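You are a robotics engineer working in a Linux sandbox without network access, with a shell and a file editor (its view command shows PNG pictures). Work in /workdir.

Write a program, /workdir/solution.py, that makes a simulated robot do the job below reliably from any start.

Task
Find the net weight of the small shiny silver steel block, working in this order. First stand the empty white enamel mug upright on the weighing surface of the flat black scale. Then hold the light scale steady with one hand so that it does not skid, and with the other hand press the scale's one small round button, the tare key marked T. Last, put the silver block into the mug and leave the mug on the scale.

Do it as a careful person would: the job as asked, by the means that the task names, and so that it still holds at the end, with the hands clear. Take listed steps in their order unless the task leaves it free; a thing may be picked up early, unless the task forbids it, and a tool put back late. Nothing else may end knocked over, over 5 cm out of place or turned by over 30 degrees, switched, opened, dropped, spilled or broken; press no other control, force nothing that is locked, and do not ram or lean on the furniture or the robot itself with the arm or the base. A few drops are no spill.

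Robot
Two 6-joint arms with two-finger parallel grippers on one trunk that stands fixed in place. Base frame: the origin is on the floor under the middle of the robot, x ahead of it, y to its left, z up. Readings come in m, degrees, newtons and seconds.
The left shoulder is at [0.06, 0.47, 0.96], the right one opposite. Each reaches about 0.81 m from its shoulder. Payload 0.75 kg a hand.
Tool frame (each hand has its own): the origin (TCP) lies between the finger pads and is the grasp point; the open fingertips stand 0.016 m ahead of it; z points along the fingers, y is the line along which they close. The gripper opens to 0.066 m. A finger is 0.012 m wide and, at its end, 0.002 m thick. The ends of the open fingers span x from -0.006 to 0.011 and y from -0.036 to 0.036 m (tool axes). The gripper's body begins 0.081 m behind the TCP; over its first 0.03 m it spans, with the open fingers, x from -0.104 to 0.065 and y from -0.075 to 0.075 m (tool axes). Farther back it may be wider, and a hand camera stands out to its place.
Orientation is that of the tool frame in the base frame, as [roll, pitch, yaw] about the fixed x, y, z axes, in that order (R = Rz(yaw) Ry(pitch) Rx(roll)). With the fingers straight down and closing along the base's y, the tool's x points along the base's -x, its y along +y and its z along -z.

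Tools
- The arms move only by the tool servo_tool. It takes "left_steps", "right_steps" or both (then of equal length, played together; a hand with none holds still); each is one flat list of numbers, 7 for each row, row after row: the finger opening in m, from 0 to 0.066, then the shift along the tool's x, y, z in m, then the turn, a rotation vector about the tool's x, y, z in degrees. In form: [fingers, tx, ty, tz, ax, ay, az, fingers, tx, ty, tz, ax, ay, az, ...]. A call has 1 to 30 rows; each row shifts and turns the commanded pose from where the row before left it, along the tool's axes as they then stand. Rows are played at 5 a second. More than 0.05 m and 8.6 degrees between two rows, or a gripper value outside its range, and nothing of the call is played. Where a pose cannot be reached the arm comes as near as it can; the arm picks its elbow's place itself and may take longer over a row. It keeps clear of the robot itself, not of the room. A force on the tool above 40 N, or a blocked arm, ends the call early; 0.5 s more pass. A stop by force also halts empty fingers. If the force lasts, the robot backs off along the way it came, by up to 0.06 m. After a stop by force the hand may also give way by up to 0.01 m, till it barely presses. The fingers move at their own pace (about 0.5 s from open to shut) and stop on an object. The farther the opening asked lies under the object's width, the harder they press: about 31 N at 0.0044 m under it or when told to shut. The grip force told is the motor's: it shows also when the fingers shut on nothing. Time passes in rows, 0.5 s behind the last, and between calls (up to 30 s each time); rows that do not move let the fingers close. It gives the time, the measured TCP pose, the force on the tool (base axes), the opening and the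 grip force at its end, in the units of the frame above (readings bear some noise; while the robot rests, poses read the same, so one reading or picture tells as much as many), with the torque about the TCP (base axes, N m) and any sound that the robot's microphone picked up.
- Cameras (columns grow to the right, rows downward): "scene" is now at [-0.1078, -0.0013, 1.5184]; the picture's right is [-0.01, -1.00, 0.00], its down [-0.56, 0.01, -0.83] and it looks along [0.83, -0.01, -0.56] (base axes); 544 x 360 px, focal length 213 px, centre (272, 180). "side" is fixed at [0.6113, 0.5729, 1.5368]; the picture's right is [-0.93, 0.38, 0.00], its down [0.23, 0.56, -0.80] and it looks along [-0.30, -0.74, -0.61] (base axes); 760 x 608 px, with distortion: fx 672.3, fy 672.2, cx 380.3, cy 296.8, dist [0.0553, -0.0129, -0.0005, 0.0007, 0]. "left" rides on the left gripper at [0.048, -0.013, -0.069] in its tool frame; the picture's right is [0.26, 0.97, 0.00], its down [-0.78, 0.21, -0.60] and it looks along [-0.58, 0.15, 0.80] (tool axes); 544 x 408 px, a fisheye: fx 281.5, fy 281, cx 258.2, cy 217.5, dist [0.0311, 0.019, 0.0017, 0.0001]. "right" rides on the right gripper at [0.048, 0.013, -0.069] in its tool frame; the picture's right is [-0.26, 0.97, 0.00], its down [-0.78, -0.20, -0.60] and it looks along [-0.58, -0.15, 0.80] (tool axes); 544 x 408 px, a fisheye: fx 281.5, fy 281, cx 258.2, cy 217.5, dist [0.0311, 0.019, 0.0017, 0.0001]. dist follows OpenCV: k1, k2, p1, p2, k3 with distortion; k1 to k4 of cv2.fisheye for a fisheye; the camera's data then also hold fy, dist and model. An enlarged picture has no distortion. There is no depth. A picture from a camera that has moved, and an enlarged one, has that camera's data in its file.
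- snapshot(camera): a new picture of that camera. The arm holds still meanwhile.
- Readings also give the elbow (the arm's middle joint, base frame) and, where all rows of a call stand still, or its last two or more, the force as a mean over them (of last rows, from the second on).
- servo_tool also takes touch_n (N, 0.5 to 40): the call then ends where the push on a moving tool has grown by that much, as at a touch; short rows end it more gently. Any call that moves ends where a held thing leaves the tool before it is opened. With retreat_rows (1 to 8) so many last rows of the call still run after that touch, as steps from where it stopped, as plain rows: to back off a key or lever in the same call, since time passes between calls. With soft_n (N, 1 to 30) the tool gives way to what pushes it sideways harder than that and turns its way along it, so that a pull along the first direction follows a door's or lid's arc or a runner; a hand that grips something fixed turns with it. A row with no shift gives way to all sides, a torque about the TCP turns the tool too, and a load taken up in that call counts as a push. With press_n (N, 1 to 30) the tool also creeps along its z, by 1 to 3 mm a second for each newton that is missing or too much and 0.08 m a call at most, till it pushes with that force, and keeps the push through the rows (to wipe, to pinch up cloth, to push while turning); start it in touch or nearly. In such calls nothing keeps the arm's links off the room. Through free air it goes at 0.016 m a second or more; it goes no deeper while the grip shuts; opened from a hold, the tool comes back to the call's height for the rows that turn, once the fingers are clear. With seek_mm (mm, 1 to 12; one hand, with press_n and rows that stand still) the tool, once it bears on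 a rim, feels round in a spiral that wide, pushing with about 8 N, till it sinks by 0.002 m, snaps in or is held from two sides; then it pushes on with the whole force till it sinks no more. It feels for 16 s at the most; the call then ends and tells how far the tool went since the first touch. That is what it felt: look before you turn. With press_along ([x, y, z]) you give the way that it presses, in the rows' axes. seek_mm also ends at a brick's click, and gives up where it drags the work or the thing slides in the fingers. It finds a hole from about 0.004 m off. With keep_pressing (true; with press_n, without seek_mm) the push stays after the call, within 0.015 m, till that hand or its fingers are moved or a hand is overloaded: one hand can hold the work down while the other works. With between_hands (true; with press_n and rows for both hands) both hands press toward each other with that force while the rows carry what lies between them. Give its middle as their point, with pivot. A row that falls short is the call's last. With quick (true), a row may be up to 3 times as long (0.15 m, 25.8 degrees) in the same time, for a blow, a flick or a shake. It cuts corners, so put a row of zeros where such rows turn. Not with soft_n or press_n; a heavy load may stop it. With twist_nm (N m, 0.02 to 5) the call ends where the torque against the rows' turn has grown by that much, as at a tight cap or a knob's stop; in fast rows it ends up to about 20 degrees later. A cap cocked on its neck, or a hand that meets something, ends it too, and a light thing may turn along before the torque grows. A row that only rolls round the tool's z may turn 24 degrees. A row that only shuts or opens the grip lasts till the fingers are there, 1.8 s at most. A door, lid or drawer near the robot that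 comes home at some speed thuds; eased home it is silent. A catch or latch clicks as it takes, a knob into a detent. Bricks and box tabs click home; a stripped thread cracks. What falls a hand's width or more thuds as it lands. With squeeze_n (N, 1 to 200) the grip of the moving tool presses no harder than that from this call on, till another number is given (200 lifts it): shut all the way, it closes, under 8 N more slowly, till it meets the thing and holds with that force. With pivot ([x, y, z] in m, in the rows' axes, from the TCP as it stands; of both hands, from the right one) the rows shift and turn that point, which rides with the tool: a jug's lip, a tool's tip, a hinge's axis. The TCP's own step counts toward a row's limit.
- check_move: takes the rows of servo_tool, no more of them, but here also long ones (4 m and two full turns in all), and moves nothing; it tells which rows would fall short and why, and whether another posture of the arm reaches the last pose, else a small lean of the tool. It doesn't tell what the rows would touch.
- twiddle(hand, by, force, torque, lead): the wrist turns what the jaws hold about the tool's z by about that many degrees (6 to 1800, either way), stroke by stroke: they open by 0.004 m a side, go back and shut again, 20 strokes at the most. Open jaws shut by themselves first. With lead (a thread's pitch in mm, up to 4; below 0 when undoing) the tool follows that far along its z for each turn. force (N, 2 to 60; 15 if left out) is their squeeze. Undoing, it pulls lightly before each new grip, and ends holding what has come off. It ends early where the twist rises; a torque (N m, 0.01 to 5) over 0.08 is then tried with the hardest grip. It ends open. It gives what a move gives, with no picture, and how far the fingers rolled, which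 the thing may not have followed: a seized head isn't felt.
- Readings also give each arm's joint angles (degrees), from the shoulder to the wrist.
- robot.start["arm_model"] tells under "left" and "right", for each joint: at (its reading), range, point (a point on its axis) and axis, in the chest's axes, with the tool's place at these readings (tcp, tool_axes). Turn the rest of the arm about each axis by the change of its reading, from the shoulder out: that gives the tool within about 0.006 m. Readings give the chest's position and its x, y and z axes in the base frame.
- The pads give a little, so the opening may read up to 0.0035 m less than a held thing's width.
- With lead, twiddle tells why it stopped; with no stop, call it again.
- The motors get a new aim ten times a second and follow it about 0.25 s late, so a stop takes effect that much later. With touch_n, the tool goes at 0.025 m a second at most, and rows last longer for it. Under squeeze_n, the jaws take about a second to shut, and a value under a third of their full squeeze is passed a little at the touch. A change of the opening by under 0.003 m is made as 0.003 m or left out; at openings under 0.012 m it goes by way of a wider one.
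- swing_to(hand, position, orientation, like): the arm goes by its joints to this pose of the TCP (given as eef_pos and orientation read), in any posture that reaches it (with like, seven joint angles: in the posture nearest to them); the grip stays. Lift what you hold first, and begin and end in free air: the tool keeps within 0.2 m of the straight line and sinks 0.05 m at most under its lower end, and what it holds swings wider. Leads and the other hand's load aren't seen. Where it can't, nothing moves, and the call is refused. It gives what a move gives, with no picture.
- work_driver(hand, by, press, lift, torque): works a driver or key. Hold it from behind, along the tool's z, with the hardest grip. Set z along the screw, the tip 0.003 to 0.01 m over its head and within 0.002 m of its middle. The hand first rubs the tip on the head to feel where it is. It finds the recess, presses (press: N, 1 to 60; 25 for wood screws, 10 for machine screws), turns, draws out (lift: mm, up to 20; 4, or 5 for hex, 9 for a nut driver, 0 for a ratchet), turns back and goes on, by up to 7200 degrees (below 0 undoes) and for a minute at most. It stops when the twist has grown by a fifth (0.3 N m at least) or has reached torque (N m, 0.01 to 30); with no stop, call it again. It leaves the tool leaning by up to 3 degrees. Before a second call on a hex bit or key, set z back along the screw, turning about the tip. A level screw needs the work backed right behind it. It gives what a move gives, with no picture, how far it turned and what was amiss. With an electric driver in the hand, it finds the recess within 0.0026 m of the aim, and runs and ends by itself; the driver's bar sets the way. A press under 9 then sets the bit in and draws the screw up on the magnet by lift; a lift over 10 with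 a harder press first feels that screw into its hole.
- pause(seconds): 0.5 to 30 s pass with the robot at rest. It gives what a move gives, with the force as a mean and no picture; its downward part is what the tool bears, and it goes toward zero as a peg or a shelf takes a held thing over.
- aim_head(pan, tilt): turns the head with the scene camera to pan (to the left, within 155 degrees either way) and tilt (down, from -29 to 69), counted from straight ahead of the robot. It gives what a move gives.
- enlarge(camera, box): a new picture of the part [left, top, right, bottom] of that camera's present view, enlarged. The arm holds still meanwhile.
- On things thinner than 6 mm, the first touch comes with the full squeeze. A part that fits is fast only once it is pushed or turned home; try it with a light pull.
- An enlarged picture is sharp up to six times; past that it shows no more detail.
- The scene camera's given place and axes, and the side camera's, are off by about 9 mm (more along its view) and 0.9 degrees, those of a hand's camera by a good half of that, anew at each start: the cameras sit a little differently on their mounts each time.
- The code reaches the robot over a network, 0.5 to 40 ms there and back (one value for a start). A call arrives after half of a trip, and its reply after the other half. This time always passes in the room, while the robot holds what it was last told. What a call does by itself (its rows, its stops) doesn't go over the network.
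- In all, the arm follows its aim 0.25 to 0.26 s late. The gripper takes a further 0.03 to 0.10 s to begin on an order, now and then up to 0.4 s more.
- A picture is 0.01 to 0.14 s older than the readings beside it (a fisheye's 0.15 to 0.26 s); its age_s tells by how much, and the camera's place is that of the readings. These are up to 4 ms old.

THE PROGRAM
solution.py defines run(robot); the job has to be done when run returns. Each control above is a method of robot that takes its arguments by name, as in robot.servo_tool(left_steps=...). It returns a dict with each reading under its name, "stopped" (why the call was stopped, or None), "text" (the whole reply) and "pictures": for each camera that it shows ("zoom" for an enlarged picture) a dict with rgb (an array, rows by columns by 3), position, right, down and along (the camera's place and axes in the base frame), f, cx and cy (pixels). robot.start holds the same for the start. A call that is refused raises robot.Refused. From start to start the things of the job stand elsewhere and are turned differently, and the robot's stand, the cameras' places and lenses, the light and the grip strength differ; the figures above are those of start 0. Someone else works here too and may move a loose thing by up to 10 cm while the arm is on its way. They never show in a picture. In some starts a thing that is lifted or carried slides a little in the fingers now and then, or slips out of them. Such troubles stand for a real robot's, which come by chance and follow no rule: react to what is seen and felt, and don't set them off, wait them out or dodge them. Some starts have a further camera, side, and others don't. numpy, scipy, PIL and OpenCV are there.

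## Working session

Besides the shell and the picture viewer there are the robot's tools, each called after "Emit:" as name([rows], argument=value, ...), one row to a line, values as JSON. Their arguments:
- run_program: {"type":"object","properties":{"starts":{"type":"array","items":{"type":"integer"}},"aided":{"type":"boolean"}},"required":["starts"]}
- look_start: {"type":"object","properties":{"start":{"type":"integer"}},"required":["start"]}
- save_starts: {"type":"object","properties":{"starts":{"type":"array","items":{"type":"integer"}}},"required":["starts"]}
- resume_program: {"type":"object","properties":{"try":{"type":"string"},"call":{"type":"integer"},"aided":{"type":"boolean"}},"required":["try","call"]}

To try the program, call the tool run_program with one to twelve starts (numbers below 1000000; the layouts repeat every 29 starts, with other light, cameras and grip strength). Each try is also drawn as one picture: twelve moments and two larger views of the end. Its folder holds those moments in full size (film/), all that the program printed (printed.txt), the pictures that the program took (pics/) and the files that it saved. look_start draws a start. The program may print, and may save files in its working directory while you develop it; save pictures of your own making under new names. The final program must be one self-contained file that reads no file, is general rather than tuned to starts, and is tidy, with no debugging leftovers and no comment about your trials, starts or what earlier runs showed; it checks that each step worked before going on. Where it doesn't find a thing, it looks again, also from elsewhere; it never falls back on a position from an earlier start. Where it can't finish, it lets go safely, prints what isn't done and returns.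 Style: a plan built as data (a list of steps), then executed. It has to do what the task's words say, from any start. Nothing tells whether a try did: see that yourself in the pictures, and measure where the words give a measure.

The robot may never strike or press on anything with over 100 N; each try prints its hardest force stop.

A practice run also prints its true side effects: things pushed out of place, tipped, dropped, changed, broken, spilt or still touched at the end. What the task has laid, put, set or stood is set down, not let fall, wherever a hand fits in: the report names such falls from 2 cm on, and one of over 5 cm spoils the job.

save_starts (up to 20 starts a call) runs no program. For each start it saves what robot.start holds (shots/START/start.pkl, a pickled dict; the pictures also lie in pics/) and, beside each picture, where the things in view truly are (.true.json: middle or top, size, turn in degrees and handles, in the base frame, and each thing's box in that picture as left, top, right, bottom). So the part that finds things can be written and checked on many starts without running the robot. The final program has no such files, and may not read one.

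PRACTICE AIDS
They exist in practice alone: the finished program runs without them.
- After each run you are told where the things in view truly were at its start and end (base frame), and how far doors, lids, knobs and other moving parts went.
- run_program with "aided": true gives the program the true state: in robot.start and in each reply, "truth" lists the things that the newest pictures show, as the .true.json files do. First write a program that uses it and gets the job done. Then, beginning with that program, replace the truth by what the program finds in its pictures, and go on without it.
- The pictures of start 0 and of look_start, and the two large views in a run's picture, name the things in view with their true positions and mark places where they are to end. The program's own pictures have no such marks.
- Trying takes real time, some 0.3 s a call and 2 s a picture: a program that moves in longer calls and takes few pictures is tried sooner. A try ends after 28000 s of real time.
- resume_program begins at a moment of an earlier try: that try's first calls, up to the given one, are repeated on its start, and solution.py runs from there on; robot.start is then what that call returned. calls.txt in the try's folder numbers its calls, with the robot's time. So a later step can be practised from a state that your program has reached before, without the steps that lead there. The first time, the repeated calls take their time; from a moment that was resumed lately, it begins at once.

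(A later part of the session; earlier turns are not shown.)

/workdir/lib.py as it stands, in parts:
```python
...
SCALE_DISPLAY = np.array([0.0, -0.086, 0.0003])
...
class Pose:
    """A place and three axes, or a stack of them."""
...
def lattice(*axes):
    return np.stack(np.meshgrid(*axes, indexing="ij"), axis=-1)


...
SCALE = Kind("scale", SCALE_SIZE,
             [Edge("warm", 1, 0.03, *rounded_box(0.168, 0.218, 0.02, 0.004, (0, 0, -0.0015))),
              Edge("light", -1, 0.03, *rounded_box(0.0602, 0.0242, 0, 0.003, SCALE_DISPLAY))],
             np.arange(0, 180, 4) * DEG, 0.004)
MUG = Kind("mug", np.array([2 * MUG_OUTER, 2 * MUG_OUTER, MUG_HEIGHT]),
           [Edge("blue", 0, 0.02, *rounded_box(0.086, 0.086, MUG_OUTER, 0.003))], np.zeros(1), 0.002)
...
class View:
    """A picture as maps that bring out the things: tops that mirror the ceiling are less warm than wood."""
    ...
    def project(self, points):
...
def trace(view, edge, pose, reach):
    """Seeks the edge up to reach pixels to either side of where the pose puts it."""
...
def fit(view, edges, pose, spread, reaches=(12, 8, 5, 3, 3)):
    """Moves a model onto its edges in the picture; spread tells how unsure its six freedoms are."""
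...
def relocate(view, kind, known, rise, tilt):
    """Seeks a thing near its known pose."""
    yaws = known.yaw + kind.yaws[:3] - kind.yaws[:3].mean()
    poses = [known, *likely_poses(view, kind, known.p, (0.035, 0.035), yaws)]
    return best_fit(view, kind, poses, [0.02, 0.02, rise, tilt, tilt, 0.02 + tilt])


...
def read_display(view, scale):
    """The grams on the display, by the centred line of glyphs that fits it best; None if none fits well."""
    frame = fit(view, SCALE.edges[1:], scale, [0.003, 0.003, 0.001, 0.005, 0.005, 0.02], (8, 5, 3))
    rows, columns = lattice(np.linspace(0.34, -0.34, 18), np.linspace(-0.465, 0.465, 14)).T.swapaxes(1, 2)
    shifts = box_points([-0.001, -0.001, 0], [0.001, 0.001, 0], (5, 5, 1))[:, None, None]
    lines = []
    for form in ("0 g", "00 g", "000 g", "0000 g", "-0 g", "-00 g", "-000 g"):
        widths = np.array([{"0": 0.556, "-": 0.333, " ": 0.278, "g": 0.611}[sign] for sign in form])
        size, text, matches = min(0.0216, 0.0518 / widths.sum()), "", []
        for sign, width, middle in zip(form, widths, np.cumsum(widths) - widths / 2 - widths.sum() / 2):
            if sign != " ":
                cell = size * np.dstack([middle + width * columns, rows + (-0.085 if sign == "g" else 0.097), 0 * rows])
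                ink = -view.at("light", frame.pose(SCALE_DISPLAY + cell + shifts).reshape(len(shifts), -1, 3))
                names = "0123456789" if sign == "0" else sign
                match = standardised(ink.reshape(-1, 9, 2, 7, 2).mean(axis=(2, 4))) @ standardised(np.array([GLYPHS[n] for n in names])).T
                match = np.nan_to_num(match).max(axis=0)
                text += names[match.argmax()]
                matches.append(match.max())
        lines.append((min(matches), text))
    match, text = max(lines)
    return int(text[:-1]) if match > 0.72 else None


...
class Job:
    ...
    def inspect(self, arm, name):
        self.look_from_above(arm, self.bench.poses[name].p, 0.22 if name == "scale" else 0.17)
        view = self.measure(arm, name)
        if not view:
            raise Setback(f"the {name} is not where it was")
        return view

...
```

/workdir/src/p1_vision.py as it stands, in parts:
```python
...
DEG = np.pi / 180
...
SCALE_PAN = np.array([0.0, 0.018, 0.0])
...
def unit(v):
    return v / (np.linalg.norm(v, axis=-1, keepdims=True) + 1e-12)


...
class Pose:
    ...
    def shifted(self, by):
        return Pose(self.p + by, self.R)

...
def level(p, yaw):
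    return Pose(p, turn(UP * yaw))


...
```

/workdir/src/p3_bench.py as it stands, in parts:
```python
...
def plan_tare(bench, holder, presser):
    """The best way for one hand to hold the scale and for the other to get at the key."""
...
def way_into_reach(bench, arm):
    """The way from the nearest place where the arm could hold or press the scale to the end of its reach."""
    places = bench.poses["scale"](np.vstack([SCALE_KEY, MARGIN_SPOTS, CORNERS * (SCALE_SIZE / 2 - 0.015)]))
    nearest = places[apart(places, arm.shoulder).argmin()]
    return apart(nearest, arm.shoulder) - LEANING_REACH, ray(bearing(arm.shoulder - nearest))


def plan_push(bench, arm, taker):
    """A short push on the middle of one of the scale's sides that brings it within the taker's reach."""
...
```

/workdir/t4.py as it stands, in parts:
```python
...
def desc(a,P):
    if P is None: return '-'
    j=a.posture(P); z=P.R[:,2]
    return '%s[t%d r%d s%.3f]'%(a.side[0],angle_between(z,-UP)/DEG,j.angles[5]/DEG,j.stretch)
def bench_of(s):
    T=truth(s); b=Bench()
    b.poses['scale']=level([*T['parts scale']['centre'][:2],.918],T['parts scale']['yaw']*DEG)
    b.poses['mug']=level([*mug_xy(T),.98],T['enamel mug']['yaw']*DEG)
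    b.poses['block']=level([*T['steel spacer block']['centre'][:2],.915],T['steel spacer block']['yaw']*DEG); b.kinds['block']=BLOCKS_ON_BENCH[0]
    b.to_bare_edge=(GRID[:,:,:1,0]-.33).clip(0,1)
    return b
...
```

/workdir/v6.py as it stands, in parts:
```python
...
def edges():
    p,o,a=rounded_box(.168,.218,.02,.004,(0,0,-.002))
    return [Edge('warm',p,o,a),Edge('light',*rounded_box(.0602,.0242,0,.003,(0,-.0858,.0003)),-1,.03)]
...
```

```bash
cd /workdir && cat dev.py && cat nv && cat pv.py && cat ed.py && cat mk
```

```text
# ======================================================================================= DEV ONLY
import pickle as _pk, time as _time, traceback as _tb
np.set_printoptions(precision=1, suppress=True, linewidth=200)
_T = {}; _LOG = []; _now = [0]
def _say(*a): open('notes.txt', 'a').write('%3d %5.1f ' % (len(_LOG), _now[0]) + ' '.join(str(v) for v in a) + '\n')
def _things(r):
    t = r.get('truth') or []
    return {o['name']: o for o in (t['things'] if isinstance(t, dict) and 'things' in t else t)}
def _true(name):
    o = _T.get({'scale': 'parts scale', 'mug': 'enamel mug', 'block': 'steel spacer block'}[name])
    if not o: return None
    p = np.array(o['centre']) + UP * o['size'][2] / 2
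    if name == 'mug': p = p - .016 * ray(o['yaw'] * DEG)
    return level(p, o['yaw'] * DEG)
class _Proxy:
    def __init__(s, r): s._r = r; s.start = r.start; s.Refused = r.Refused; _T.update(_things(r.start))
    def __getattr__(s, n):
        f = getattr(s._r, n)
        def g(**k):
            try: r = f(**k)
            except s._r.Refused as e: _say('REFUSED', n, e); raise
            _T.update(_things(r)); _now[0] = r.get('t', _now[0])
            keep = dict(r)
            if n not in ('snapshot', 'enlarge'): keep.pop('pictures', None)
            _LOG.append((n, '', k, keep))
            if r.get('stopped') or 'heard' in r.get('text', ''): _say('   !!', n, r.get('stopped'), r['text'].partition('heard')[2][:60].replace('\n', ' '))
            return r
        return g
def _wrap(cls, name, after):
    f = getattr(cls, name)
    def g(*a, **k):
        out = f(*a, **k); after(out, *a, **k); return out
    setattr(cls, name, g)
def _desc(a, P):
    j = a.posture(P); return '%s[t%d r%d s%.3f]' % (a.side[0], angle_between(P.R[:, 2], -UP) / DEG, j.angles[5] / DEG, j.stretch)
def _errs(job):
    out = []
    for n, P in job.bench.poses.items():
        t = _true(n)
        if t is not None:
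            m = 180 if n == 'block' else 360
            out += [n, (P.p - t.p) * 1e3, '%.1f' % (((P.yaw - t.yaw) / DEG + m / 2) % m - m / 2)]
        else: out += [n, P.p * 1e3]
    return out
_wrap(Arm, 'nudge', lambda o, a, goal, *x, **k: _say('     nudge', a.side[0], 'miss', (a.pose(TIP) - goal(TIP)) * 1e3, 'sag', (a.reading.p - a.aim.p) * 1e3, 'rot', turn_of(a.pose.R @ goal.R.T) / DEG, 'F', _LOG[-1][3][a.side + '_wrist_force'], 'w', a.width))
_wrap(Arm, 'travel', lambda o, a, goal, *x, **k: _say('   travel', _desc(a, goal), goal.p * 1e3, 'sag', (a.reading.p - a.aim.p) * 1e3, 'rot', turn_of(a.pose.R @ goal.R.T) / DEG))
_wrap(Arm, 'grip', lambda o, a, *x, **k: _say('   grip', a.side[0], x, 'w', a.width, _LOG[-1][3][a.side + '_gripper_force'], 'sag', (a.reading.p - a.aim.p) * 1e3))
_wrap(Arm, 'learn_lean', lambda o, a, seen, yaw: _say('     lean', a.side[0], 'seen', turn_of(turn(UP * yaw) @ seen.pose.R.T) / DEG, 'sd', np.sqrt(np.diag(seen.covariance)[3:]) / DEG, 'offs', a.offsets / DEG))
_wrap(Job, 'survey', lambda o, j: _say('SURVEY', *_errs(j), 'end %.1f' % j.bench.end_evidence))
_wrap(Job, 'measure', lambda o, j, a, n, *x, **k: _say('  MEASURE', a.side[0], n, 'ok' if o else 'FAILED', *_errs(j)))
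_wrap(Arm, 'press', lambda o, a, goal, *x, **k: _say('   READ press', a.side[0], o, 'miss', (a.pose(TIP) - goal(TIP)) * 1e3, 'bear %.1f' % (a.bearing_on * 1e3), 'F', _LOG[-1][3][a.side + '_wrist_force'], 'scale', _T and _true('scale').p * 1e3))
_wrap(Job, 'weigh', lambda o, j: _say('READ weigh', o, 'scale', _T and _true('scale').p * 1e3))
_wrap(Job, 'check_hold', lambda o, j, p: _say('   READ hold', p.pinched, 'w', p.holder.width, 'bear %.1f' % (p.holder.bearing_on * 1e3), 'scale', _T and _true('scale').p * 1e3))
_best_fit = best_fit
def best_fit(view, kind, poses, spread):
    poses = list(poses); f = _best_fit(view, kind, poses, spread)
    _LOG.append(('locate', kind.name, dict(camera=(view.camera.p, view.camera.R), poses=[(P.p, P.R) for P in poses], spread=spread, size=kind.size, clear=np.packbits(view.maps['clear'] > 0)), dict(points=None if not f else view.project(f.pose(np.vstack([e.points for e in kind.edges]))))))
    _say('     locate', kind.name, f and '%.2f %d/%d sd %.1f' % (f.share, f.count, len(kind.edges[0].points), 1e3 * np.trace(f.covariance[:2, :2]) ** .5)); return f
_feasible = feasible
def feasible(plan, trouble):
    _say('  plan', type(plan).__name__, '%.1f' % plan.cost, *(['goal t%d' % (angle_between(plan.goal.R[:, 2], -UP) / DEG), 'grip t%d' % (angle_between(plan.grip.R[:, 2], -UP) / DEG)] if isinstance(plan, Move) and plan.cost < np.inf else [plan.holder.side, plan.pinched] if isinstance(plan, Tare) else []))
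    return _feasible(plan, trouble)
_init = Setback.__init__
def _sb(s, *a): _init(s, *a); _say('SETBACK', *a)
Setback.__init__ = _sb
_run = run
def run(robot):
    try: _run(_Proxy(robot))
    except Exception: _say(_tb.format_exc()); raise
    finally: _say('END'); _pk.dump(_LOG, open('log.pkl', 'wb'))
#!/bin/bash
# brief notes: nv RUN [from to] (with a range: everything)
if [ -z "$2" ]; then grep -E 'SURVEY|SETBACK|plan|grip|!!|MEASURE|REFUSED|Error|READ' $1/notes.txt | sed -E 's/ +/ /g; s/np.float64//; s/sag \[[^]]*\]//' | cut -c1-140
else awk -v a=$2 -v b=$3 '$1>=a && $1<=b' $1/notes.txt | sed -E 's/ +/ /g' | cut -c1-150; fi
# montage of the program's pictures with fits: pv.py RUN cols scale [call numbers]
import sys,pickle,numpy as np,cv2; from mont import mont
log=pickle.load(open(sys.argv[1]+'/log.pkl','rb')); want=[int(a) for a in sys.argv[4:]]
ims=[];lab=[];cur=None
for i,(n,t,k,r) in enumerate(log):
    if n in('snapshot','enlarge'):
        cur=None
        if (not want and k['camera']!='scene') or i+1 in want:
            cur=((list(r['pictures'].values())[0]['rgb']/255)**.75*255).astype('uint8').copy(); ims.append(cur); lab.append('%d %s'%(i+1,k['camera']))
    elif n=='locate' and cur is not None:
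        if r['points'] is not None:
            for u in r['points']:
                if np.abs(u).max()<2000: cv2.circle(cur,(int(u[0]),int(u[1])),1,{'scale':(0,255,0),'mug':(255,0,255),'block':(255,0,0)}[t],-1)
        m=np.unpackbits(k['clear'])[:cur.shape[0]*cur.shape[1]].reshape(cur.shape[:2])
        cv2.drawContours(cur,cv2.findContours(1-m,cv2.RETR_LIST,cv2.CHAIN_APPROX_SIMPLE)[0],-1,(0,255,255),1)
mont(ims,'/tmp/b.png',int(sys.argv[2]),float(sys.argv[3]),lab)
def edit(p,*pairs):
    s=open(p).read()
    for a,b in pairs:
        if isinstance(a,tuple):
            i=s.index(a[0]); j=s.index(a[1],i) if a[1] else len(s); s=s[:i]+b+s[j:]
        else:
            assert s.count(a)==1,(a,s.count(a)); s=s.replace(a,b)
    open(p,'w').write(s)
P1,P2,P3,P4=['/workdir/src/'+n for n in('p1_vision.py','p2_arm.py','p3_bench.py','p4_job.py')]
#!/bin/bash
cd /workdir; cat src/p[0-9]_*.py > lib.py
if [ "$1" = final ]; then cp lib.py solution.py; else cat lib.py dev.py $2 > solution.py; fi
python3 -c "import solution" && wc -l lib.py
```

```bash
cd /workdir && ./nv runs/021_start39 | head -40; python3 pv.py runs/021_start39 2 1 19 39
```

```text
 9 3.8 SURVEY scale [15.3 13.3 0. ] 0.4 mug [14.5 10.7 -0.2] 6.0 block [13.9 12.7 1.4] -0.9 end 1.0
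 15 10.2 MEASURE l scale ok scale [-1.3 -0.5 -1.5] 0.7 mug [-2.1 -3.2 -1.7] 6.0 block [-2.7 -1.2 -0.1] -0.9
 21 16.6 MEASURE l scale FAILED scale [-1.3 -0.5 -1.5] 0.7 mug [-2.1 -3.2 -1.7] 6.0 block [-2.7 -1.2 -0.1] -0.9
 21 16.6 SETBACK the scale is not where it was
 29 22.3 SURVEY scale [15.4 13.3 0. ] 0.4 mug [14.6 10.6 -0.2] 6.0 block [14. 12.7 1.3] -0.9 end 3.1
 35 28.7 MEASURE l scale ok scale [-1. -0.4 -1.4] 0.5 mug [-1.8 -3.1 -1.6] 6.0 block [-2.3 -0.9 -0. ] -0.9
 41 35.1 MEASURE l scale FAILED scale [-1. -0.4 -1.4] 0.5 mug [-1.8 -3.1 -1.6] 6.0 block [-2.3 -0.9 -0. ] -0.9
 42 36.9 grip l (0,) w 0.0 25.6 
 59 52.8 SURVEY scale [14.8 12.7 0. ] 0.5 mug [13.2 10.5 -0.2] 6.0 block [13. 12.4 1.3] -0.8 end 4.6
 65 59.6 MEASURE l scale ok scale [-0.6 -0.4 -1.6] 0.7 mug [-2.2 -2.6 -1.9] 6.0 block [-2.4 -0.7 -0.3] -0.8
 71 64.5 MEASURE l mug ok scale [-0.6 -0.4 -1.6] 0.7 mug [-1. -2.9 -1. ] 6.0 block [-2.4 -0.7 -0.3] -0.8
 71 64.5 plan Move 0.8 goal t22 grip t22
 77 72.0 MEASURE l mug ok scale [-0.6 -0.4 -1.6] 0.7 mug [-0.6 -3.4 0.2] 6.0 block [-2.4 -0.7 -0.3] -0.8
 78 73.6 grip l (0.044,) w 0.0438 0.1 
 83 79.2 grip l (0,) w 0.0038 32.9 
 94 93.5 grip l ((0.03),) w 0.0298 0.1 
101 98.9 SURVEY scale [14.4 12.4 0. ] 0.4 mug [15.9 13. -0.4] 3.0 block [12.4 12.2 1.2] -3.5 end 6.3
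101 98.9 plan Tare inf left False
101 98.9 SETBACK the two hands can't both reach the scale
105 98.9 SURVEY scale [14.3 12.4 0. ] 0.4 mug [15.8 13.1 -0.4] 3.0 block [12.4 12.2 1.2] -3.4 end 7.4
105 98.9 plan Tare inf left False
105 98.9 SETBACK the two hands can't both reach the scale
109 98.9 SURVEY scale [14.4 12.4 0. ] 0.4 mug [16. 13.1 -0.4] 3.0 block [12.5 12.2 1.2] -3.4 end 8.4
109 98.9 plan Tare inf left False
109 98.9 SETBACK the two hands can't both reach the scale
113 98.9 SURVEY scale [14.4 12.4 0. ] 0.4 mug [15.9 13.1 -0.4] 3.0 block [12.5 12.2 1.2] -3.5 end 9.5
113 98.9 plan Tare inf left False
113 98.9 SETBACK the two hands can't both reach the scale
117 98.9 SURVEY scale [14.3 12.4 0. ] 0.4 mug [15.8 13. -0.3] 3.0 block [12.5 12.3 1.2] -3.6 end 10.5
117 98.9 plan Tare inf left False
117 98.9 SETBACK the two hands can't both reach the scale
121 98.9 SURVEY scale [14.2 12.3 0. ] 0.4 mug [15.7 12.9 -0.3] 3.0 block [12.3 12.2 1.2] -3.4 end 11.6
121 98.9 plan Tare inf left False
121 98.9 SETBACK the two hands can't both reach the scale
125 98.9 SURVEY scale [14.4 12.4 0. ] 0.4 mug [15.9 13.1 -0.4] 3.0 block [12.4 12.2 1.2] -3.4 end 12.6
```

View /tmp/b.png

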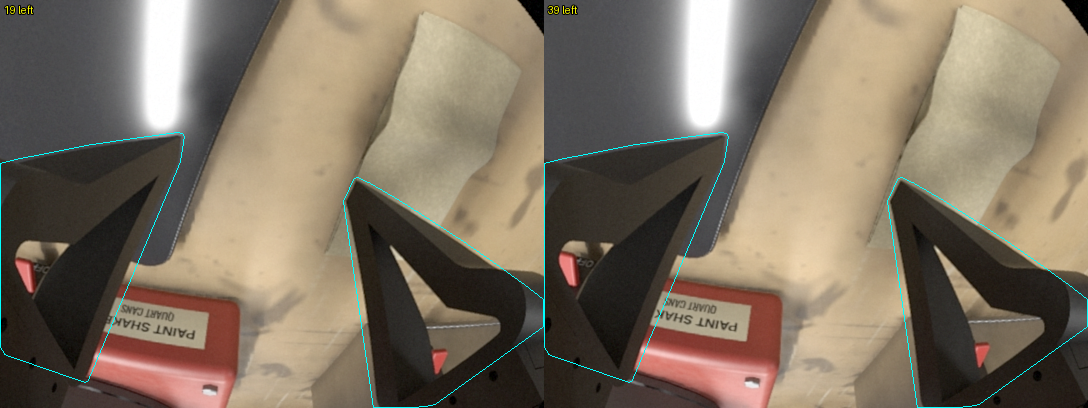

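```bash
cd /workdir && ./nv runs/021_start34 | sed -n 14,70p | cut -c1-110; python3 pv.py runs/021_start34 3 0.75 115 164 254 258 262 
```

```text
 78 76.0 plan Tare 8.9 right False
 84 83.7 MEASURE l scale ok scale [-1.7 -0.6 -4.5] -0.6 mug [-0.7 0.3 -3.1] -82.1 block [-1.3 3.4 -4.5] -0.2
 93 96.8 MEASURE r scale ok scale [ -5.4 -18. 16.1] -1.2 mug [ -4.4 -17.2 17.6] -82.1 block [ -5. -14.1 16.2] 
 93 96.8 plan Tare 9.4 right False
 99 101.3 MEASURE r scale ok scale [-0.5 -3. 0. ] -0.4 mug [ 0.5 -2.1 1.5] -82.1 block [-0.1 1. 0. ] -0.2
100 102.8 grip r (0,) w 0.0 18.2 
111 115.5 READ press r False miss [ 1.4 5. -0.1] bear 9.9 F [13.7, 20.5, 11.8] scale [546. 255. 918.]
117 121.4 MEASURE l scale FAILED scale [-1.7 -0.6 -4.5] -0.4 mug [-0.7 0.3 -3.1] -82.1 block [-1.3 3.4 -4.5] -
117 121.4 SETBACK the scale is not where it was
127 134.9 SURVEY scale [ 5.3 -1.5 0. ] -0.6 mug [ 7.1 1.1 -0.4] -82.1 block [5.7 2.4 0. ] -0.3 end 6.7
127 134.9 plan Tare 9.0 right False
133 141.3 MEASURE l scale ok scale [-0.6 -0.1 -2.9] -0.3 mug [-0.4 -0.3 -1.7] -82.1 block [-0.1 3.7 -2.9] -0.3
142 153.2 MEASURE r scale ok scale [ 1. -0.1 -1.7] 0.1 mug [ 1.2 -0.4 -0.5] -82.1 block [ 1.4 3.7 -1.7] -0.3
142 153.2 plan Tare 8.9 right False
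148 157.8 MEASURE r scale ok scale [-2.2 -5. 0.5] -0.7 mug [-2. -5.2 1.7] -82.1 block [-1.8 -1.1 0.5] -0.3
149 159.5 grip r (0,) w 0.0 18.1 
160 171.2 READ press r False miss [ 2.6 2.8 -0.9] bear 9.0 F [5.8, 8.0, 10.7] scale [546. 255. 918.]
166 177.1 MEASURE l scale FAILED scale [-0.6 -0.1 -2.9] -0.7 mug [-0.4 -0.3 -1.7] -82.1 block [-0.1 3.7 -2.9] 
167 178.6 grip l (0,) w 0.0 18.0 
171 182.9 READ hold False w 0.0 bear 8.9 scale [546. 255. 918.]
174 186.3 !! servo_tool None : click
174 186.3 READ press l True miss [ 0.9 -0.7 0.2] bear -1.9 F [7.4, -3.7, 10.9] scale [546. 255. 918.]
176 188.5 READ hold False w 0.0 bear 8.9 scale [546. 255. 918.]
186 202.1 SURVEY scale [ 5.5 -1.4 0. ] -0.6 mug [ 7.3 1.1 -0.4] -82.1 block [5.9 2.5 0. ] -0.2 end 9.2
193 209.2 MEASURE l scale ok scale [-0.4 -1.4 -3.5] -0.4 mug [ 1.4 -1.6 -2.7] -82.1 block [-0. 2.5 -3.5] -0.2
199 216.2 MEASURE l scale ok scale [ 1.3 -2.2 0.2] -0.4 mug [ 3.1 -2.4 1.1] -82.1 block [1.7 1.7 0.2] -0.2
199 216.2 READ weigh 0 scale [546. 255. 918.]
206 221.9 SURVEY scale [ 5.5 -1.5 0. ] -0.5 mug [ 7.2 1.1 -0.3] -82.1 block [6. 2.5 0. ] -0.1 end 11.0
212 231.9 MEASURE l scale ok scale [-0.2 -0.1 -3. ] -0.2 mug [-0.2 -0.3 -1.6] -82.1 block [ 0.3 3.8 -3. ] -0.1
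219 237.0 MEASURE l block ok scale [-0.2 -0.1 -3. ] -0.2 mug [-0.2 -0.3 -1.6] -82.1 block [ 2.2 -0.7 1.6] -0.5
219 237.0 plan Move 1.9 goal t15 grip t39
226 245.9 MEASURE l block ok scale [-0.2 -0.1 -3. ] -0.2 mug [-0.2 -0.3 -1.6] -82.1 block [ 2.7 -2.4 -0.4] -0.
227 247.4 grip l ((0.057999999999999996),) w 0.058 0.1 
232 252.8 grip l (0,) w 0.0295 22.9 
238 259.5 MEASURE l mug ok scale [-0.2 -0.1 -3. ] -0.2 mug [ 0.3 -0.4 -0.4] -82.1 block [-225.3 -31.4 -126.4] 
242 264.6 grip l (0.0355,) w 0.0353 0.1 
253 271.3 SURVEY scale [ 5.3 -1.5 0. ] -0.6 mug [ 6.9 1.6 -0.3] -80.1 block [ 33.4 -138.2 -3.6] -5.1 end 11.4
260 278.4 MEASURE l scale ok scale [ 1.5 -2.5 0.3] -0.4 mug [-3. -6.9 2.3] -80.1 block [ 29.6 -139.1 -3.3] -5.
266 283.9 MEASURE l scale ok scale [ 0.3 -1.8 -2.4] -0.2 mug [-0.8 -1.3 -0.5] -80.1 block [ 28.3 -138.5 -6. ] 
272 289.1 MEASURE l scale ok scale [-1.1 -9.8 2.7] -0.9 mug [-2.2 -9.2 4.6] -80.1 block [ 26.9 -146.5 -0.9] -5
272 289.1 READ weigh None scale [546. 255. 918.]
```

View /tmp/b.png

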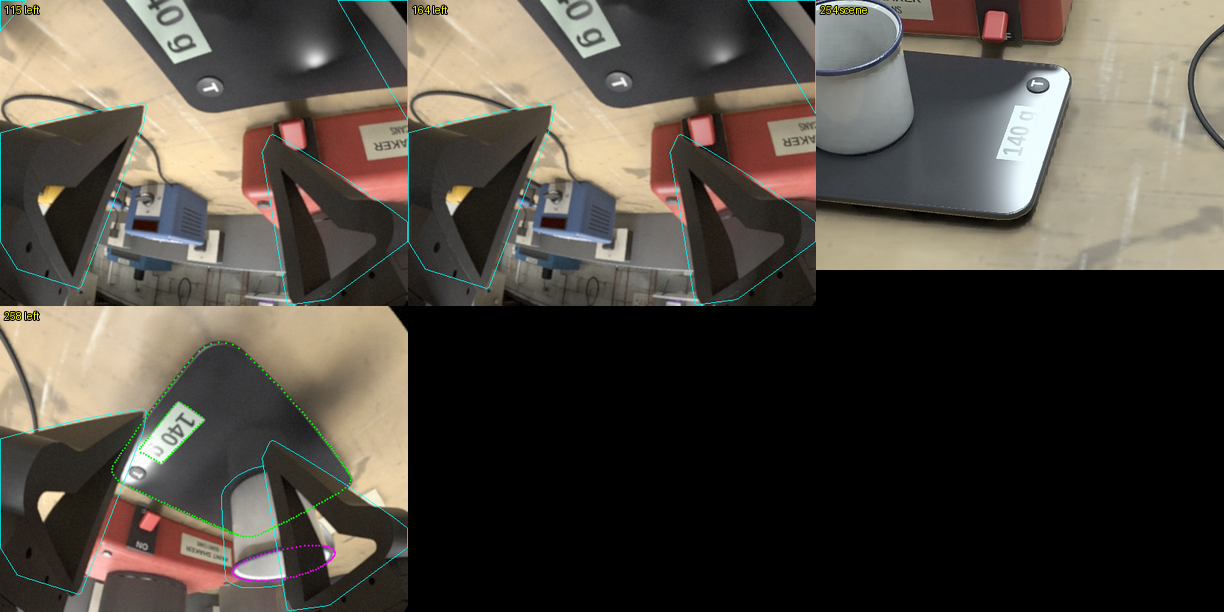

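```bash
cd /workdir && cat > rf.py <<'EOF'
# refit a logged locate: rf.py RUN call
import sys,pickle,numpy as np; from lib import *
import lib
np.set_printoptions(precision=2,suppress=True)
log=pickle.load(open(sys.argv[1]+'/log.pkl','rb')); i=int(sys.argv[2])-1
pic=list(log[i][3]['pictures'].values())[0]
for n,t,k,r in log[i+1:]:
    if n!='locate': break
    v=View(pic,Pose(*k['camera'])); sh=v.maps['clear'].shape
    v.maps['clear']=np.unpackbits(k['clear'])[:sh[0]*sh[1]].reshape(sh).astype(np.float32)
    kind={'scale':SCALE,'mug':MUG}.get(t)
    if not kind: continue
    for p,R in k['poses']:
        pose=Pose(p,R); spread=k['spread']
        pixels = np.ptp(v.project(pose(np.eye(3) * (2 * kind.step + 0.1 * spread[3]))), axis=0).max()
        f=fit(v,kind.edges[:1],pose,spread,np.geomspace(np.clip(pixels,4,24),3,5).round())
        print(t,(p*1e3),'->',f.pose.p*1e3,'share %.2f count %d sd %.1f'%(f.share,f.count,1e3*np.trace(f.covariance[:2,:2])**.5), np.sqrt(np.diag(f.covariance))*1e3)
EOF
python3 rf.py runs/021_start34 115; python3 rf.py runs/021_start39 19;  python3 rf.py runs/021_start34 91; python3 pv.py runs/021_start34 3 0.75 91 264 270 
```

```text
scale [544.3  254.42 913.46] -> [549.43 249.97 914.67] share 0.97 count 58 sd 4.7 [ 3.89  2.67  3.45  7.22 12.37  8.56]
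scale [552.3  242.42 913.46] -> [549.66 249.19 913.99] share 0.97 count 58 sd 4.7 [ 3.9   2.68  3.45  7.65 12.12  8.59]
scale [560.3  278.42 913.46] -> [564.21 256.81 914.93] share 0.24 count 15 sd 5.2 [ 4.01  3.34  3.72 12.65 14.1  15.61]
scale [520.3  242.42 913.46] -> [548.42 249.94 915.05] share 0.97 count 58 sd 4.7 [ 3.88  2.67  3.43  7.65 12.1   8.58]
mug [542.28 289.42 994.92] -> [542.28 289.42 994.92] share 0.00 count 0 sd 28.3 [20. 20.  4.  5.  5. 25.]
mug [560.28 257.42 994.92] -> [569.45 255.1  996.99] share 0.30 count 3 sd 12.7 [12.6   1.48  2.97  5.    5.   25.  ]
mug [538.28 271.42 994.92] -> [533.35 265.42 994.03] share 0.12 count 2 sd 7.8 [ 7.37  2.46  3.64  5.    5.   25.  ]
mug [514.28 263.42 994.92] -> [514.92 264.63 994.99] share 0.25 count 2 sd 6.0 [ 5.17  3.    3.83  5.    5.   25.  ]
scale [505.75 269.45 916.53] -> [508.   269.39 916.88] share 1.00 count 42 sd 5.0 [ 4.83  1.2   3.84 17.62 17.37  2.03]
scale [537.75 265.45 916.53] -> [536.32 262.13 916.31] share 0.84 count 42 sd 6.2 [ 5.97  1.49  3.83 17.66 17.54  2.05]
scale [505.75 269.45 916.53] -> [508.   269.39 916.88] share 1.00 count 42 sd 5.0 [ 4.83  1.2   3.84 17.62 17.37  2.03]
scale [473.75 281.45 916.53] -> [505.98 269.89 918.24] share 1.00 count 41 sd 5.0 [ 4.81  1.19  3.83 17.6  17.36  2.08]
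mug [417.51  -8.27 978.29] -> [417.51  -8.27 978.29] share 0.00 count 0 sd 28.3 [20. 20.  4.  5.  5. 25.]
mug [383.51 -42.27 978.29] -> [383.51 -42.27 978.29] share 0.00 count 0 sd 28.3 [20. 20.  4.  5.  5. 25.]
mug [383.51 -28.27 978.29] -> [383.51 -28.27 978.29] share 0.00 count 0 sd 28.3 [20. 20.  4.  5.  5. 25.]
mug [383.51 -14.27 978.29] -> [383.51 -14.27 978.29] share 0.00 count 0 sd 28.3 [20. 20.  4.  5.  5. 25.]
scale [544.3  254.42 913.46] -> [540.45 232.75 925.82] share 0.92 count 134 sd 1.2 [0.45 1.09 0.57 3.28 3.64 3.19]
scale [548.3  250.42 913.46] -> [540.45 232.74 925.82] share 0.92 count 134 sd 1.2 [0.45 1.09 0.57 3.28 3.64 3.19]
scale [548.3  222.42 913.46] -> [538.6  220.82 928.05] share 0.82 count 120 sd 1.5 [0.57 1.42 0.76 4.33 4.86 3.64]
scale [552.3  278.42 913.46] -> [540.54 232.99 925.7 ] share 0.92 count 133 sd 1.2 [0.45 1.09 0.57 3.29 3.63 3.19]
mug [ 538.59  272.   1014.13] -> [ 552.78  279.34 1014.57] share 0.25 count 18 sd 10.3 [ 5.61  8.61  1.23  4.98  4.99 25.  ]
mug [ 504.59  280.   1014.13] -> [ 503.4   280.76 1014.06] share 0.32 count 12 sd 9.2 [ 4.63  7.99  1.22  4.98  4.98 25.  ]
mug [ 512.59  294.   1014.13] -> [ 505.24  283.9  1013.66] share 0.32 count 12 sd 9.2 [ 4.63  7.98  1.22  4.98  4.98 25.  ]
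mug [ 528.59  300.   1014.13] -> [ 551.1   286.33 1014.1 ] share 0.25 count 17 sd 10.6 [ 6.13  8.66  1.22  4.98  4.99 25.  ]
```

View /tmp/b.png

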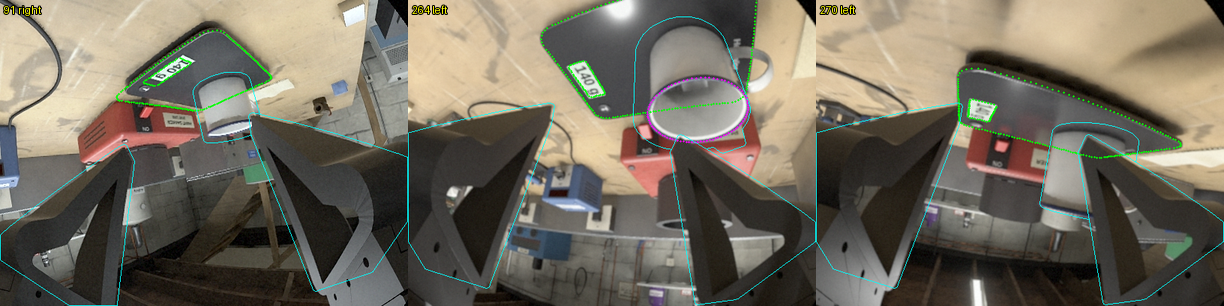

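```bash
cd /workdir && cat > rd.py <<'EOF'
import sys,pickle,numpy as np,cv2; from lib import *
import lib,inspect
src=inspect.getsource(read_display).replace("    match, text = max(lines)","    print(sorted(lines)[-3:], frame.share); match, text = max(lines)")
exec(src)
log=pickle.load(open(sys.argv[1]+'/log.pkl','rb'))
for c in sys.argv[2:]:
    i=int(c)-1
    pic=list(log[i][3]['pictures'].values())[0]
    n,t,k,r=log[i+1]
    v=View(pic,Pose(*k['camera']))
    f=relocate(v,SCALE,Pose(*k['poses'][0]),.004,.02)
    f=fit(v,SCALE.edges,f.pose,[.02]*3+[.1]*3,(5,3,3))
    print(c,read_display(v,f.pose), np.ptp(v.project(f.pose(SCALE.edges[1].points)),axis=0))
    px=v.project(f.pose(SCALE_DISPLAY+lattice(np.linspace(-.035,.035,280),np.linspace(.017,-.017,136),[0])[:,:,0])).transpose(1,0,2).astype(np.float32)-.5
    cv2.imwrite('/tmp/d%s.png'%c,cv2.remap(pic['rgb'],px[...,0],px[...,1],cv2.INTER_CUBIC)[...,::-1])
EOF
python3 rd.py runs/021_start34 258 264 270 197; python3 -c "
import cv2,numpy as np
cv2.imwrite('/tmp/b.png',np.hstack([cv2.imread('/tmp/d%s.png'%c) for c in (258,264,270,197)]))"
```

```text
[(np.float64(0.15117676745294792), '-0g'), (np.float64(0.20256147588378495), '41g'), (np.float64(0.22750652512616273), '4g')] 0.4642857142857143
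258 None [89.12384002 86.21290378]
[(np.float64(0.22750396393914088), '-4g'), (np.float64(0.3687063462855994), '1441g'), (np.float64(0.6945775720860332), '140g')] 1.0
264 None [48.46594792 47.91058322]
[(np.float64(0.23133900681855343), '54g'), (np.float64(0.23578587221241454), '-4g'), (np.float64(0.32823694356354266), '140g')] 1.0
270 None [39.24477276 29.0718878 ]
[(np.float64(-0.10861626193500076), '1161g'), (np.float64(-0.05309670899782466), '41g'), (np.float64(0.8750658978551066), '0g')] 1.0
197 0 [61.50766517 84.7591329 ]
```

View /tmp/b.png

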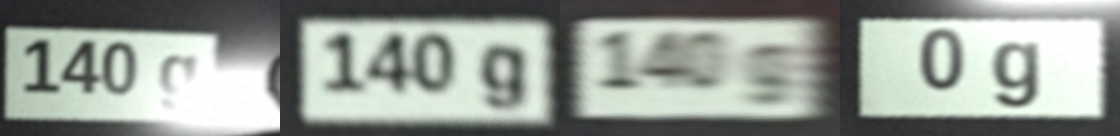

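```bash
cd /workdir && cat t4.py; cat truth.py | head -30
```

```text
import sys
exec(''.join(open('src/'+f).read() for f in('p1_vision.py','p2_arm.py','p3_bench.py')))
from truth import *; from data import mug_xy; import time
np.set_printoptions(precision=1,suppress=True,linewidth=170)
class R: start=start(0)
L,Rt=Arm(R,'left'),Arm(R,'right')
def desc(a,P):
    if P is None: return '-'
    j=a.posture(P); z=P.R[:,2]
    return '%s[t%d r%d s%.3f]'%(a.side[0],angle_between(z,-UP)/DEG,j.angles[5]/DEG,j.stretch)
def bench_of(s):
    T=truth(s); b=Bench()
    b.poses['scale']=level([*T['parts scale']['centre'][:2],.918],T['parts scale']['yaw']*DEG)
    b.poses['mug']=level([*mug_xy(T),.98],T['enamel mug']['yaw']*DEG)
    b.poses['block']=level([*T['steel spacer block']['centre'][:2],.915],T['steel spacer block']['yaw']*DEG); b.kinds['block']=BLOCKS_ON_BENCH[0]
    b.to_bare_edge=(GRID[:,:,:1,0]-.33).clip(0,1)
    return b
if __name__=='__main__':
  for s in map(int,sys.argv[1:]) if sys.argv[1:] else range(29):
    t0=time.time(); b=bench_of(s); out=[s]
    lack,_=way_into_reach(b,Rt)
    if lack>0:
        p=plan_push(b,L,Rt); S=b.poses['scale']; out+=['lack %d push %.1f'%(lack*1e3,p.cost)]
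        if p.cost<np.inf:
            out+=[desc(L,S*p.start),p.way*1e3]; b.poses['scale']=S.shifted(S.R@unit(p.way)*np.clip(np.linalg.norm(p.way)-.016,0,.04))
    m=min((plan_mug_to_pan(b,a) for a in(L,Rt)),key=lambda m:m.cost)
    if m.cost>4:
        out+=['direct %.1f'%m.cost]; m=plan_hand_over(b,Rt,'mug',L); out+=['relay %.1f'%m.cost]
        b.poses['mug']=b.poses['scale']*m.goal*m.grip.inverse(); m=plan_mug_to_pan(b,L)
    out+=['mug %.1f'%m.cost,desc(m.arm,b.poses['mug']*m.grip)]
    b.poses['mug']=b.poses['scale']*m.goal*m.grip.inverse()
    t=min((plan_tare(b,*p) for p in((L,Rt),(Rt,L))),key=lambda m:m.cost); S=b.poses['scale']
    out+=['tare %.1f'%t.cost]+([('PINCH' if t.pinched else 'top'),desc(t.holder,S*t.hold),desc(t.presser,S*t.press)] if t.cost<np.inf else [])
    m=min((plan_block_to_mug(b,a) for a in(L,Rt)),key=lambda m:m.cost)
    out+=['block %.1f'%m.cost]+([desc(m.arm,b.poses['block']*m.grip),desc(m.arm,b.poses['mug']*m.goal),'fall %d'%(((b.poses['mug']*m.goal*m.grip.inverse())([0,0,-.0075])[2]-.929)*1000)] if m.cost<np.inf else [])
    print(*out,'%.1fs'%(time.time()-t0))
import json,glob,pickle,numpy as np
def truth(s):
    T={}
    for f in sorted(glob.glob(f'/workdir/shots/{s}/pics/*.true.json')):
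        for t in json.load(open(f))['things']:
            T.setdefault(t['name'],t)
    return T
def start(s): return pickle.load(open(f'/workdir/shots/{s}/start.pkl','rb'))
```

```bash
cd /workdir && cat > t10.py <<'EOF'
from t4 import *
print('lack', [(s,int(1e3*way_into_reach(bench_of(s),Rt)[0])) for s in range(29) if way_into_reach(bench_of(s),Rt)[0]>-.06])
for s in (5,10,28):
  b0=bench_of(s); p=plan_push(b0,L,Rt); S0=b0.poses['scale']; print(s,S0.p*1e3,S0.yaw/DEG,p.way*1e3,p.cost)
  for d in (0,.01,.015,.02,.025,.03,.04):
    b=bench_of(s); b.poses['scale']=S0.shifted(S0.R@unit(p.way)*d)
    b.poses['mug']=b.poses['scale']*level(SCALE_PAN+[0,0,.08],1.5)
    t=min((plan_tare(b,*q) for q in((L,Rt),(Rt,L))),key=lambda m:m.cost); S=b.poses['scale']
    print('  ',d,'lack %d'%(1e3*way_into_reach(b,Rt)[0]),'tare %.1f'%t.cost,*([('PINCH' if t.pinched else 'top'),desc(t.holder,S*t.hold),desc(t.presser,S*t.press)] if t.cost<np.inf else []))
EOF
python3 t10.py; ./nv runs/021_start39 41 52
```

```text
lack [(1, -57), (5, 38), (6, -14), (10, 24), (24, -55), (25, -44), (28, 15)]
5 [548. 293. 918.] -3.0 [ -0.  -54.3   0. ] 1.2338688047774409
   0 lack 38 tare inf
   0.01 lack 29 tare inf
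   0.015 lack 25 tare inf
   0.02 lack 21 tare 13.2 top r[t59 r1 s0.594] l[t15 r-106 s0.579]
   0.025 lack 16 tare 12.5 top r[t59 r1 s0.590] l[t15 r-107 s0.581]
   0.03 lack 12 tare 11.9 top r[t59 r0 s0.585] l[t24 r5 s0.569]
   0.04 lack 3 tare 11.1 top r[t59 r0 s0.577] l[t24 r4 s0.573]
10 [507. 270. 918.] -105.0 [39.  0.  0.] 0.1775413055067876
   0 lack 24 tare inf
   0.01 lack 14 tare inf
   0.015 lack 9 tare 9.7 top l[t9 r51 s0.418] r[t61 r-37 s0.597]
   0.02 lack 4 tare 7.8 top l[t0 r-5 s0.441] r[t61 r-39 s0.592]
   0.025 lack 0 tare 6.5 top l[t0 r-16 s0.441] r[t61 r-41 s0.587]
   0.03 lack -5 tare 5.7 top l[t9 r49 s0.419] r[t61 r-42 s0.582]
   0.04 lack -15 tare 4.5 top l[t0 r-8 s0.443] r[t61 r-56 s0.578]
28 [539. 272. 918.] 2.0 [ -0.  -32.5   0. ] 1.7693219338511001
   0 lack 15 tare 11.4 top r[t59 r-15 s0.589] l[t15 r-112 s0.578]
   0.01 lack 7 tare 9.9 top r[t59 r17 s0.581] l[t20 r0 s0.571]
   0.015 lack 2 tare 9.8 top r[t59 r17 s0.577] l[t20 r-1 s0.573]
   0.02 lack -1 tare 10.1 top r[t59 r-22 s0.573] l[t24 r0 s0.568]
   0.025 lack -5 tare 10.1 top r[t59 r13 s0.575] l[t24 r-1 s0.570]
   0.03 lack -9 tare 10.4 top r[t59 r-26 s0.573] l[t24 r-1 s0.573]
   0.04 lack -17 tare 11.5 top r[t55 r8 s0.573] l[t24 r-3 s0.577]
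 41 35.1 locate mug None
 41 35.1 MEASURE l scale FAILED scale [-1. -0.4 -1.4] 0.5 mug [-1.8 -3.1 -1.6] 6.0 block [-2.3 -0.9 -0. ] -0.9
 42 36.9 grip l (0,) w 0.0 25.6 sag [ 2.2 -0.5 -12.3]
 43 38.0 nudge l miss [-1.3 -0. -3.2] sag [ 0.8 -0.2 -1.9] rot [ 0.1 0.2 -0.1] F [3.2, -2.1, 5.9] w 0.0
 44 38.9 nudge l miss [-0.7 -0.3 0.8] sag [ 0.1 -0.5 -1.2] rot [ 0.1 0.1 -0.1] F [2.5, -1.1, 6.8] w 0.0
 45 39.9 nudge l miss [-0.1 -0.2 -0.2] sag [ 0. -0.8 -1.4] rot [ 0.1 0.2 -0.1] F [3.8, -1.7, 6.6] w 0.0
 46 40.8 nudge l miss [-0.5 -0.9 -0.5] sag [-0.4 -1.6 -2. ] rot [-0.1 -0. 0. ] F [4.2, -2.1, 6.1] w 0.0
 47 41.9 nudge l miss [-2.2 0.3 -3.2] sag [-0. 0.4 -5.2] rot [-0.1 0.5 0. ] F [4.7, -0.9, 4.0] w 0.0
 48 43.0 nudge l miss [-0.4 6.4 -0.9] sag [ -3.5 7.4 -18.1] rot [0.8 0.3 0.2] F [-3.0, 4.3, -4.4] w 0.0
 49 44.6 nudge l miss [2.3 3.1 1.9] sag [ -1.3 10.6 -16.3] rot [ 0.3 -0.4 0.2] F [-1.7, 5.5, -4.9] w 0.0
 50 45.9 nudge l miss [2.3 2.9 2.6] sag [ 3.4 12.9 -10.8] rot [ 0.1 -0.7 0.3] F [18.9, 1.9, 8.0] w 0.0
 51 47.2 nudge l miss [-2.4 -3.6 0.3] sag [-1.7 -0.9 -4.3] rot [-0.8 0.5 0.5] F [-14.0, 1.8, -1.0] w 0.0
 52 49.0 nudge l miss [-0.9 1. -9.7] sag [ -2.8 0.2 -27. ] rot [0. 1.1 0.2] F [0.2, 0.4, -9.0] w 0.0
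```

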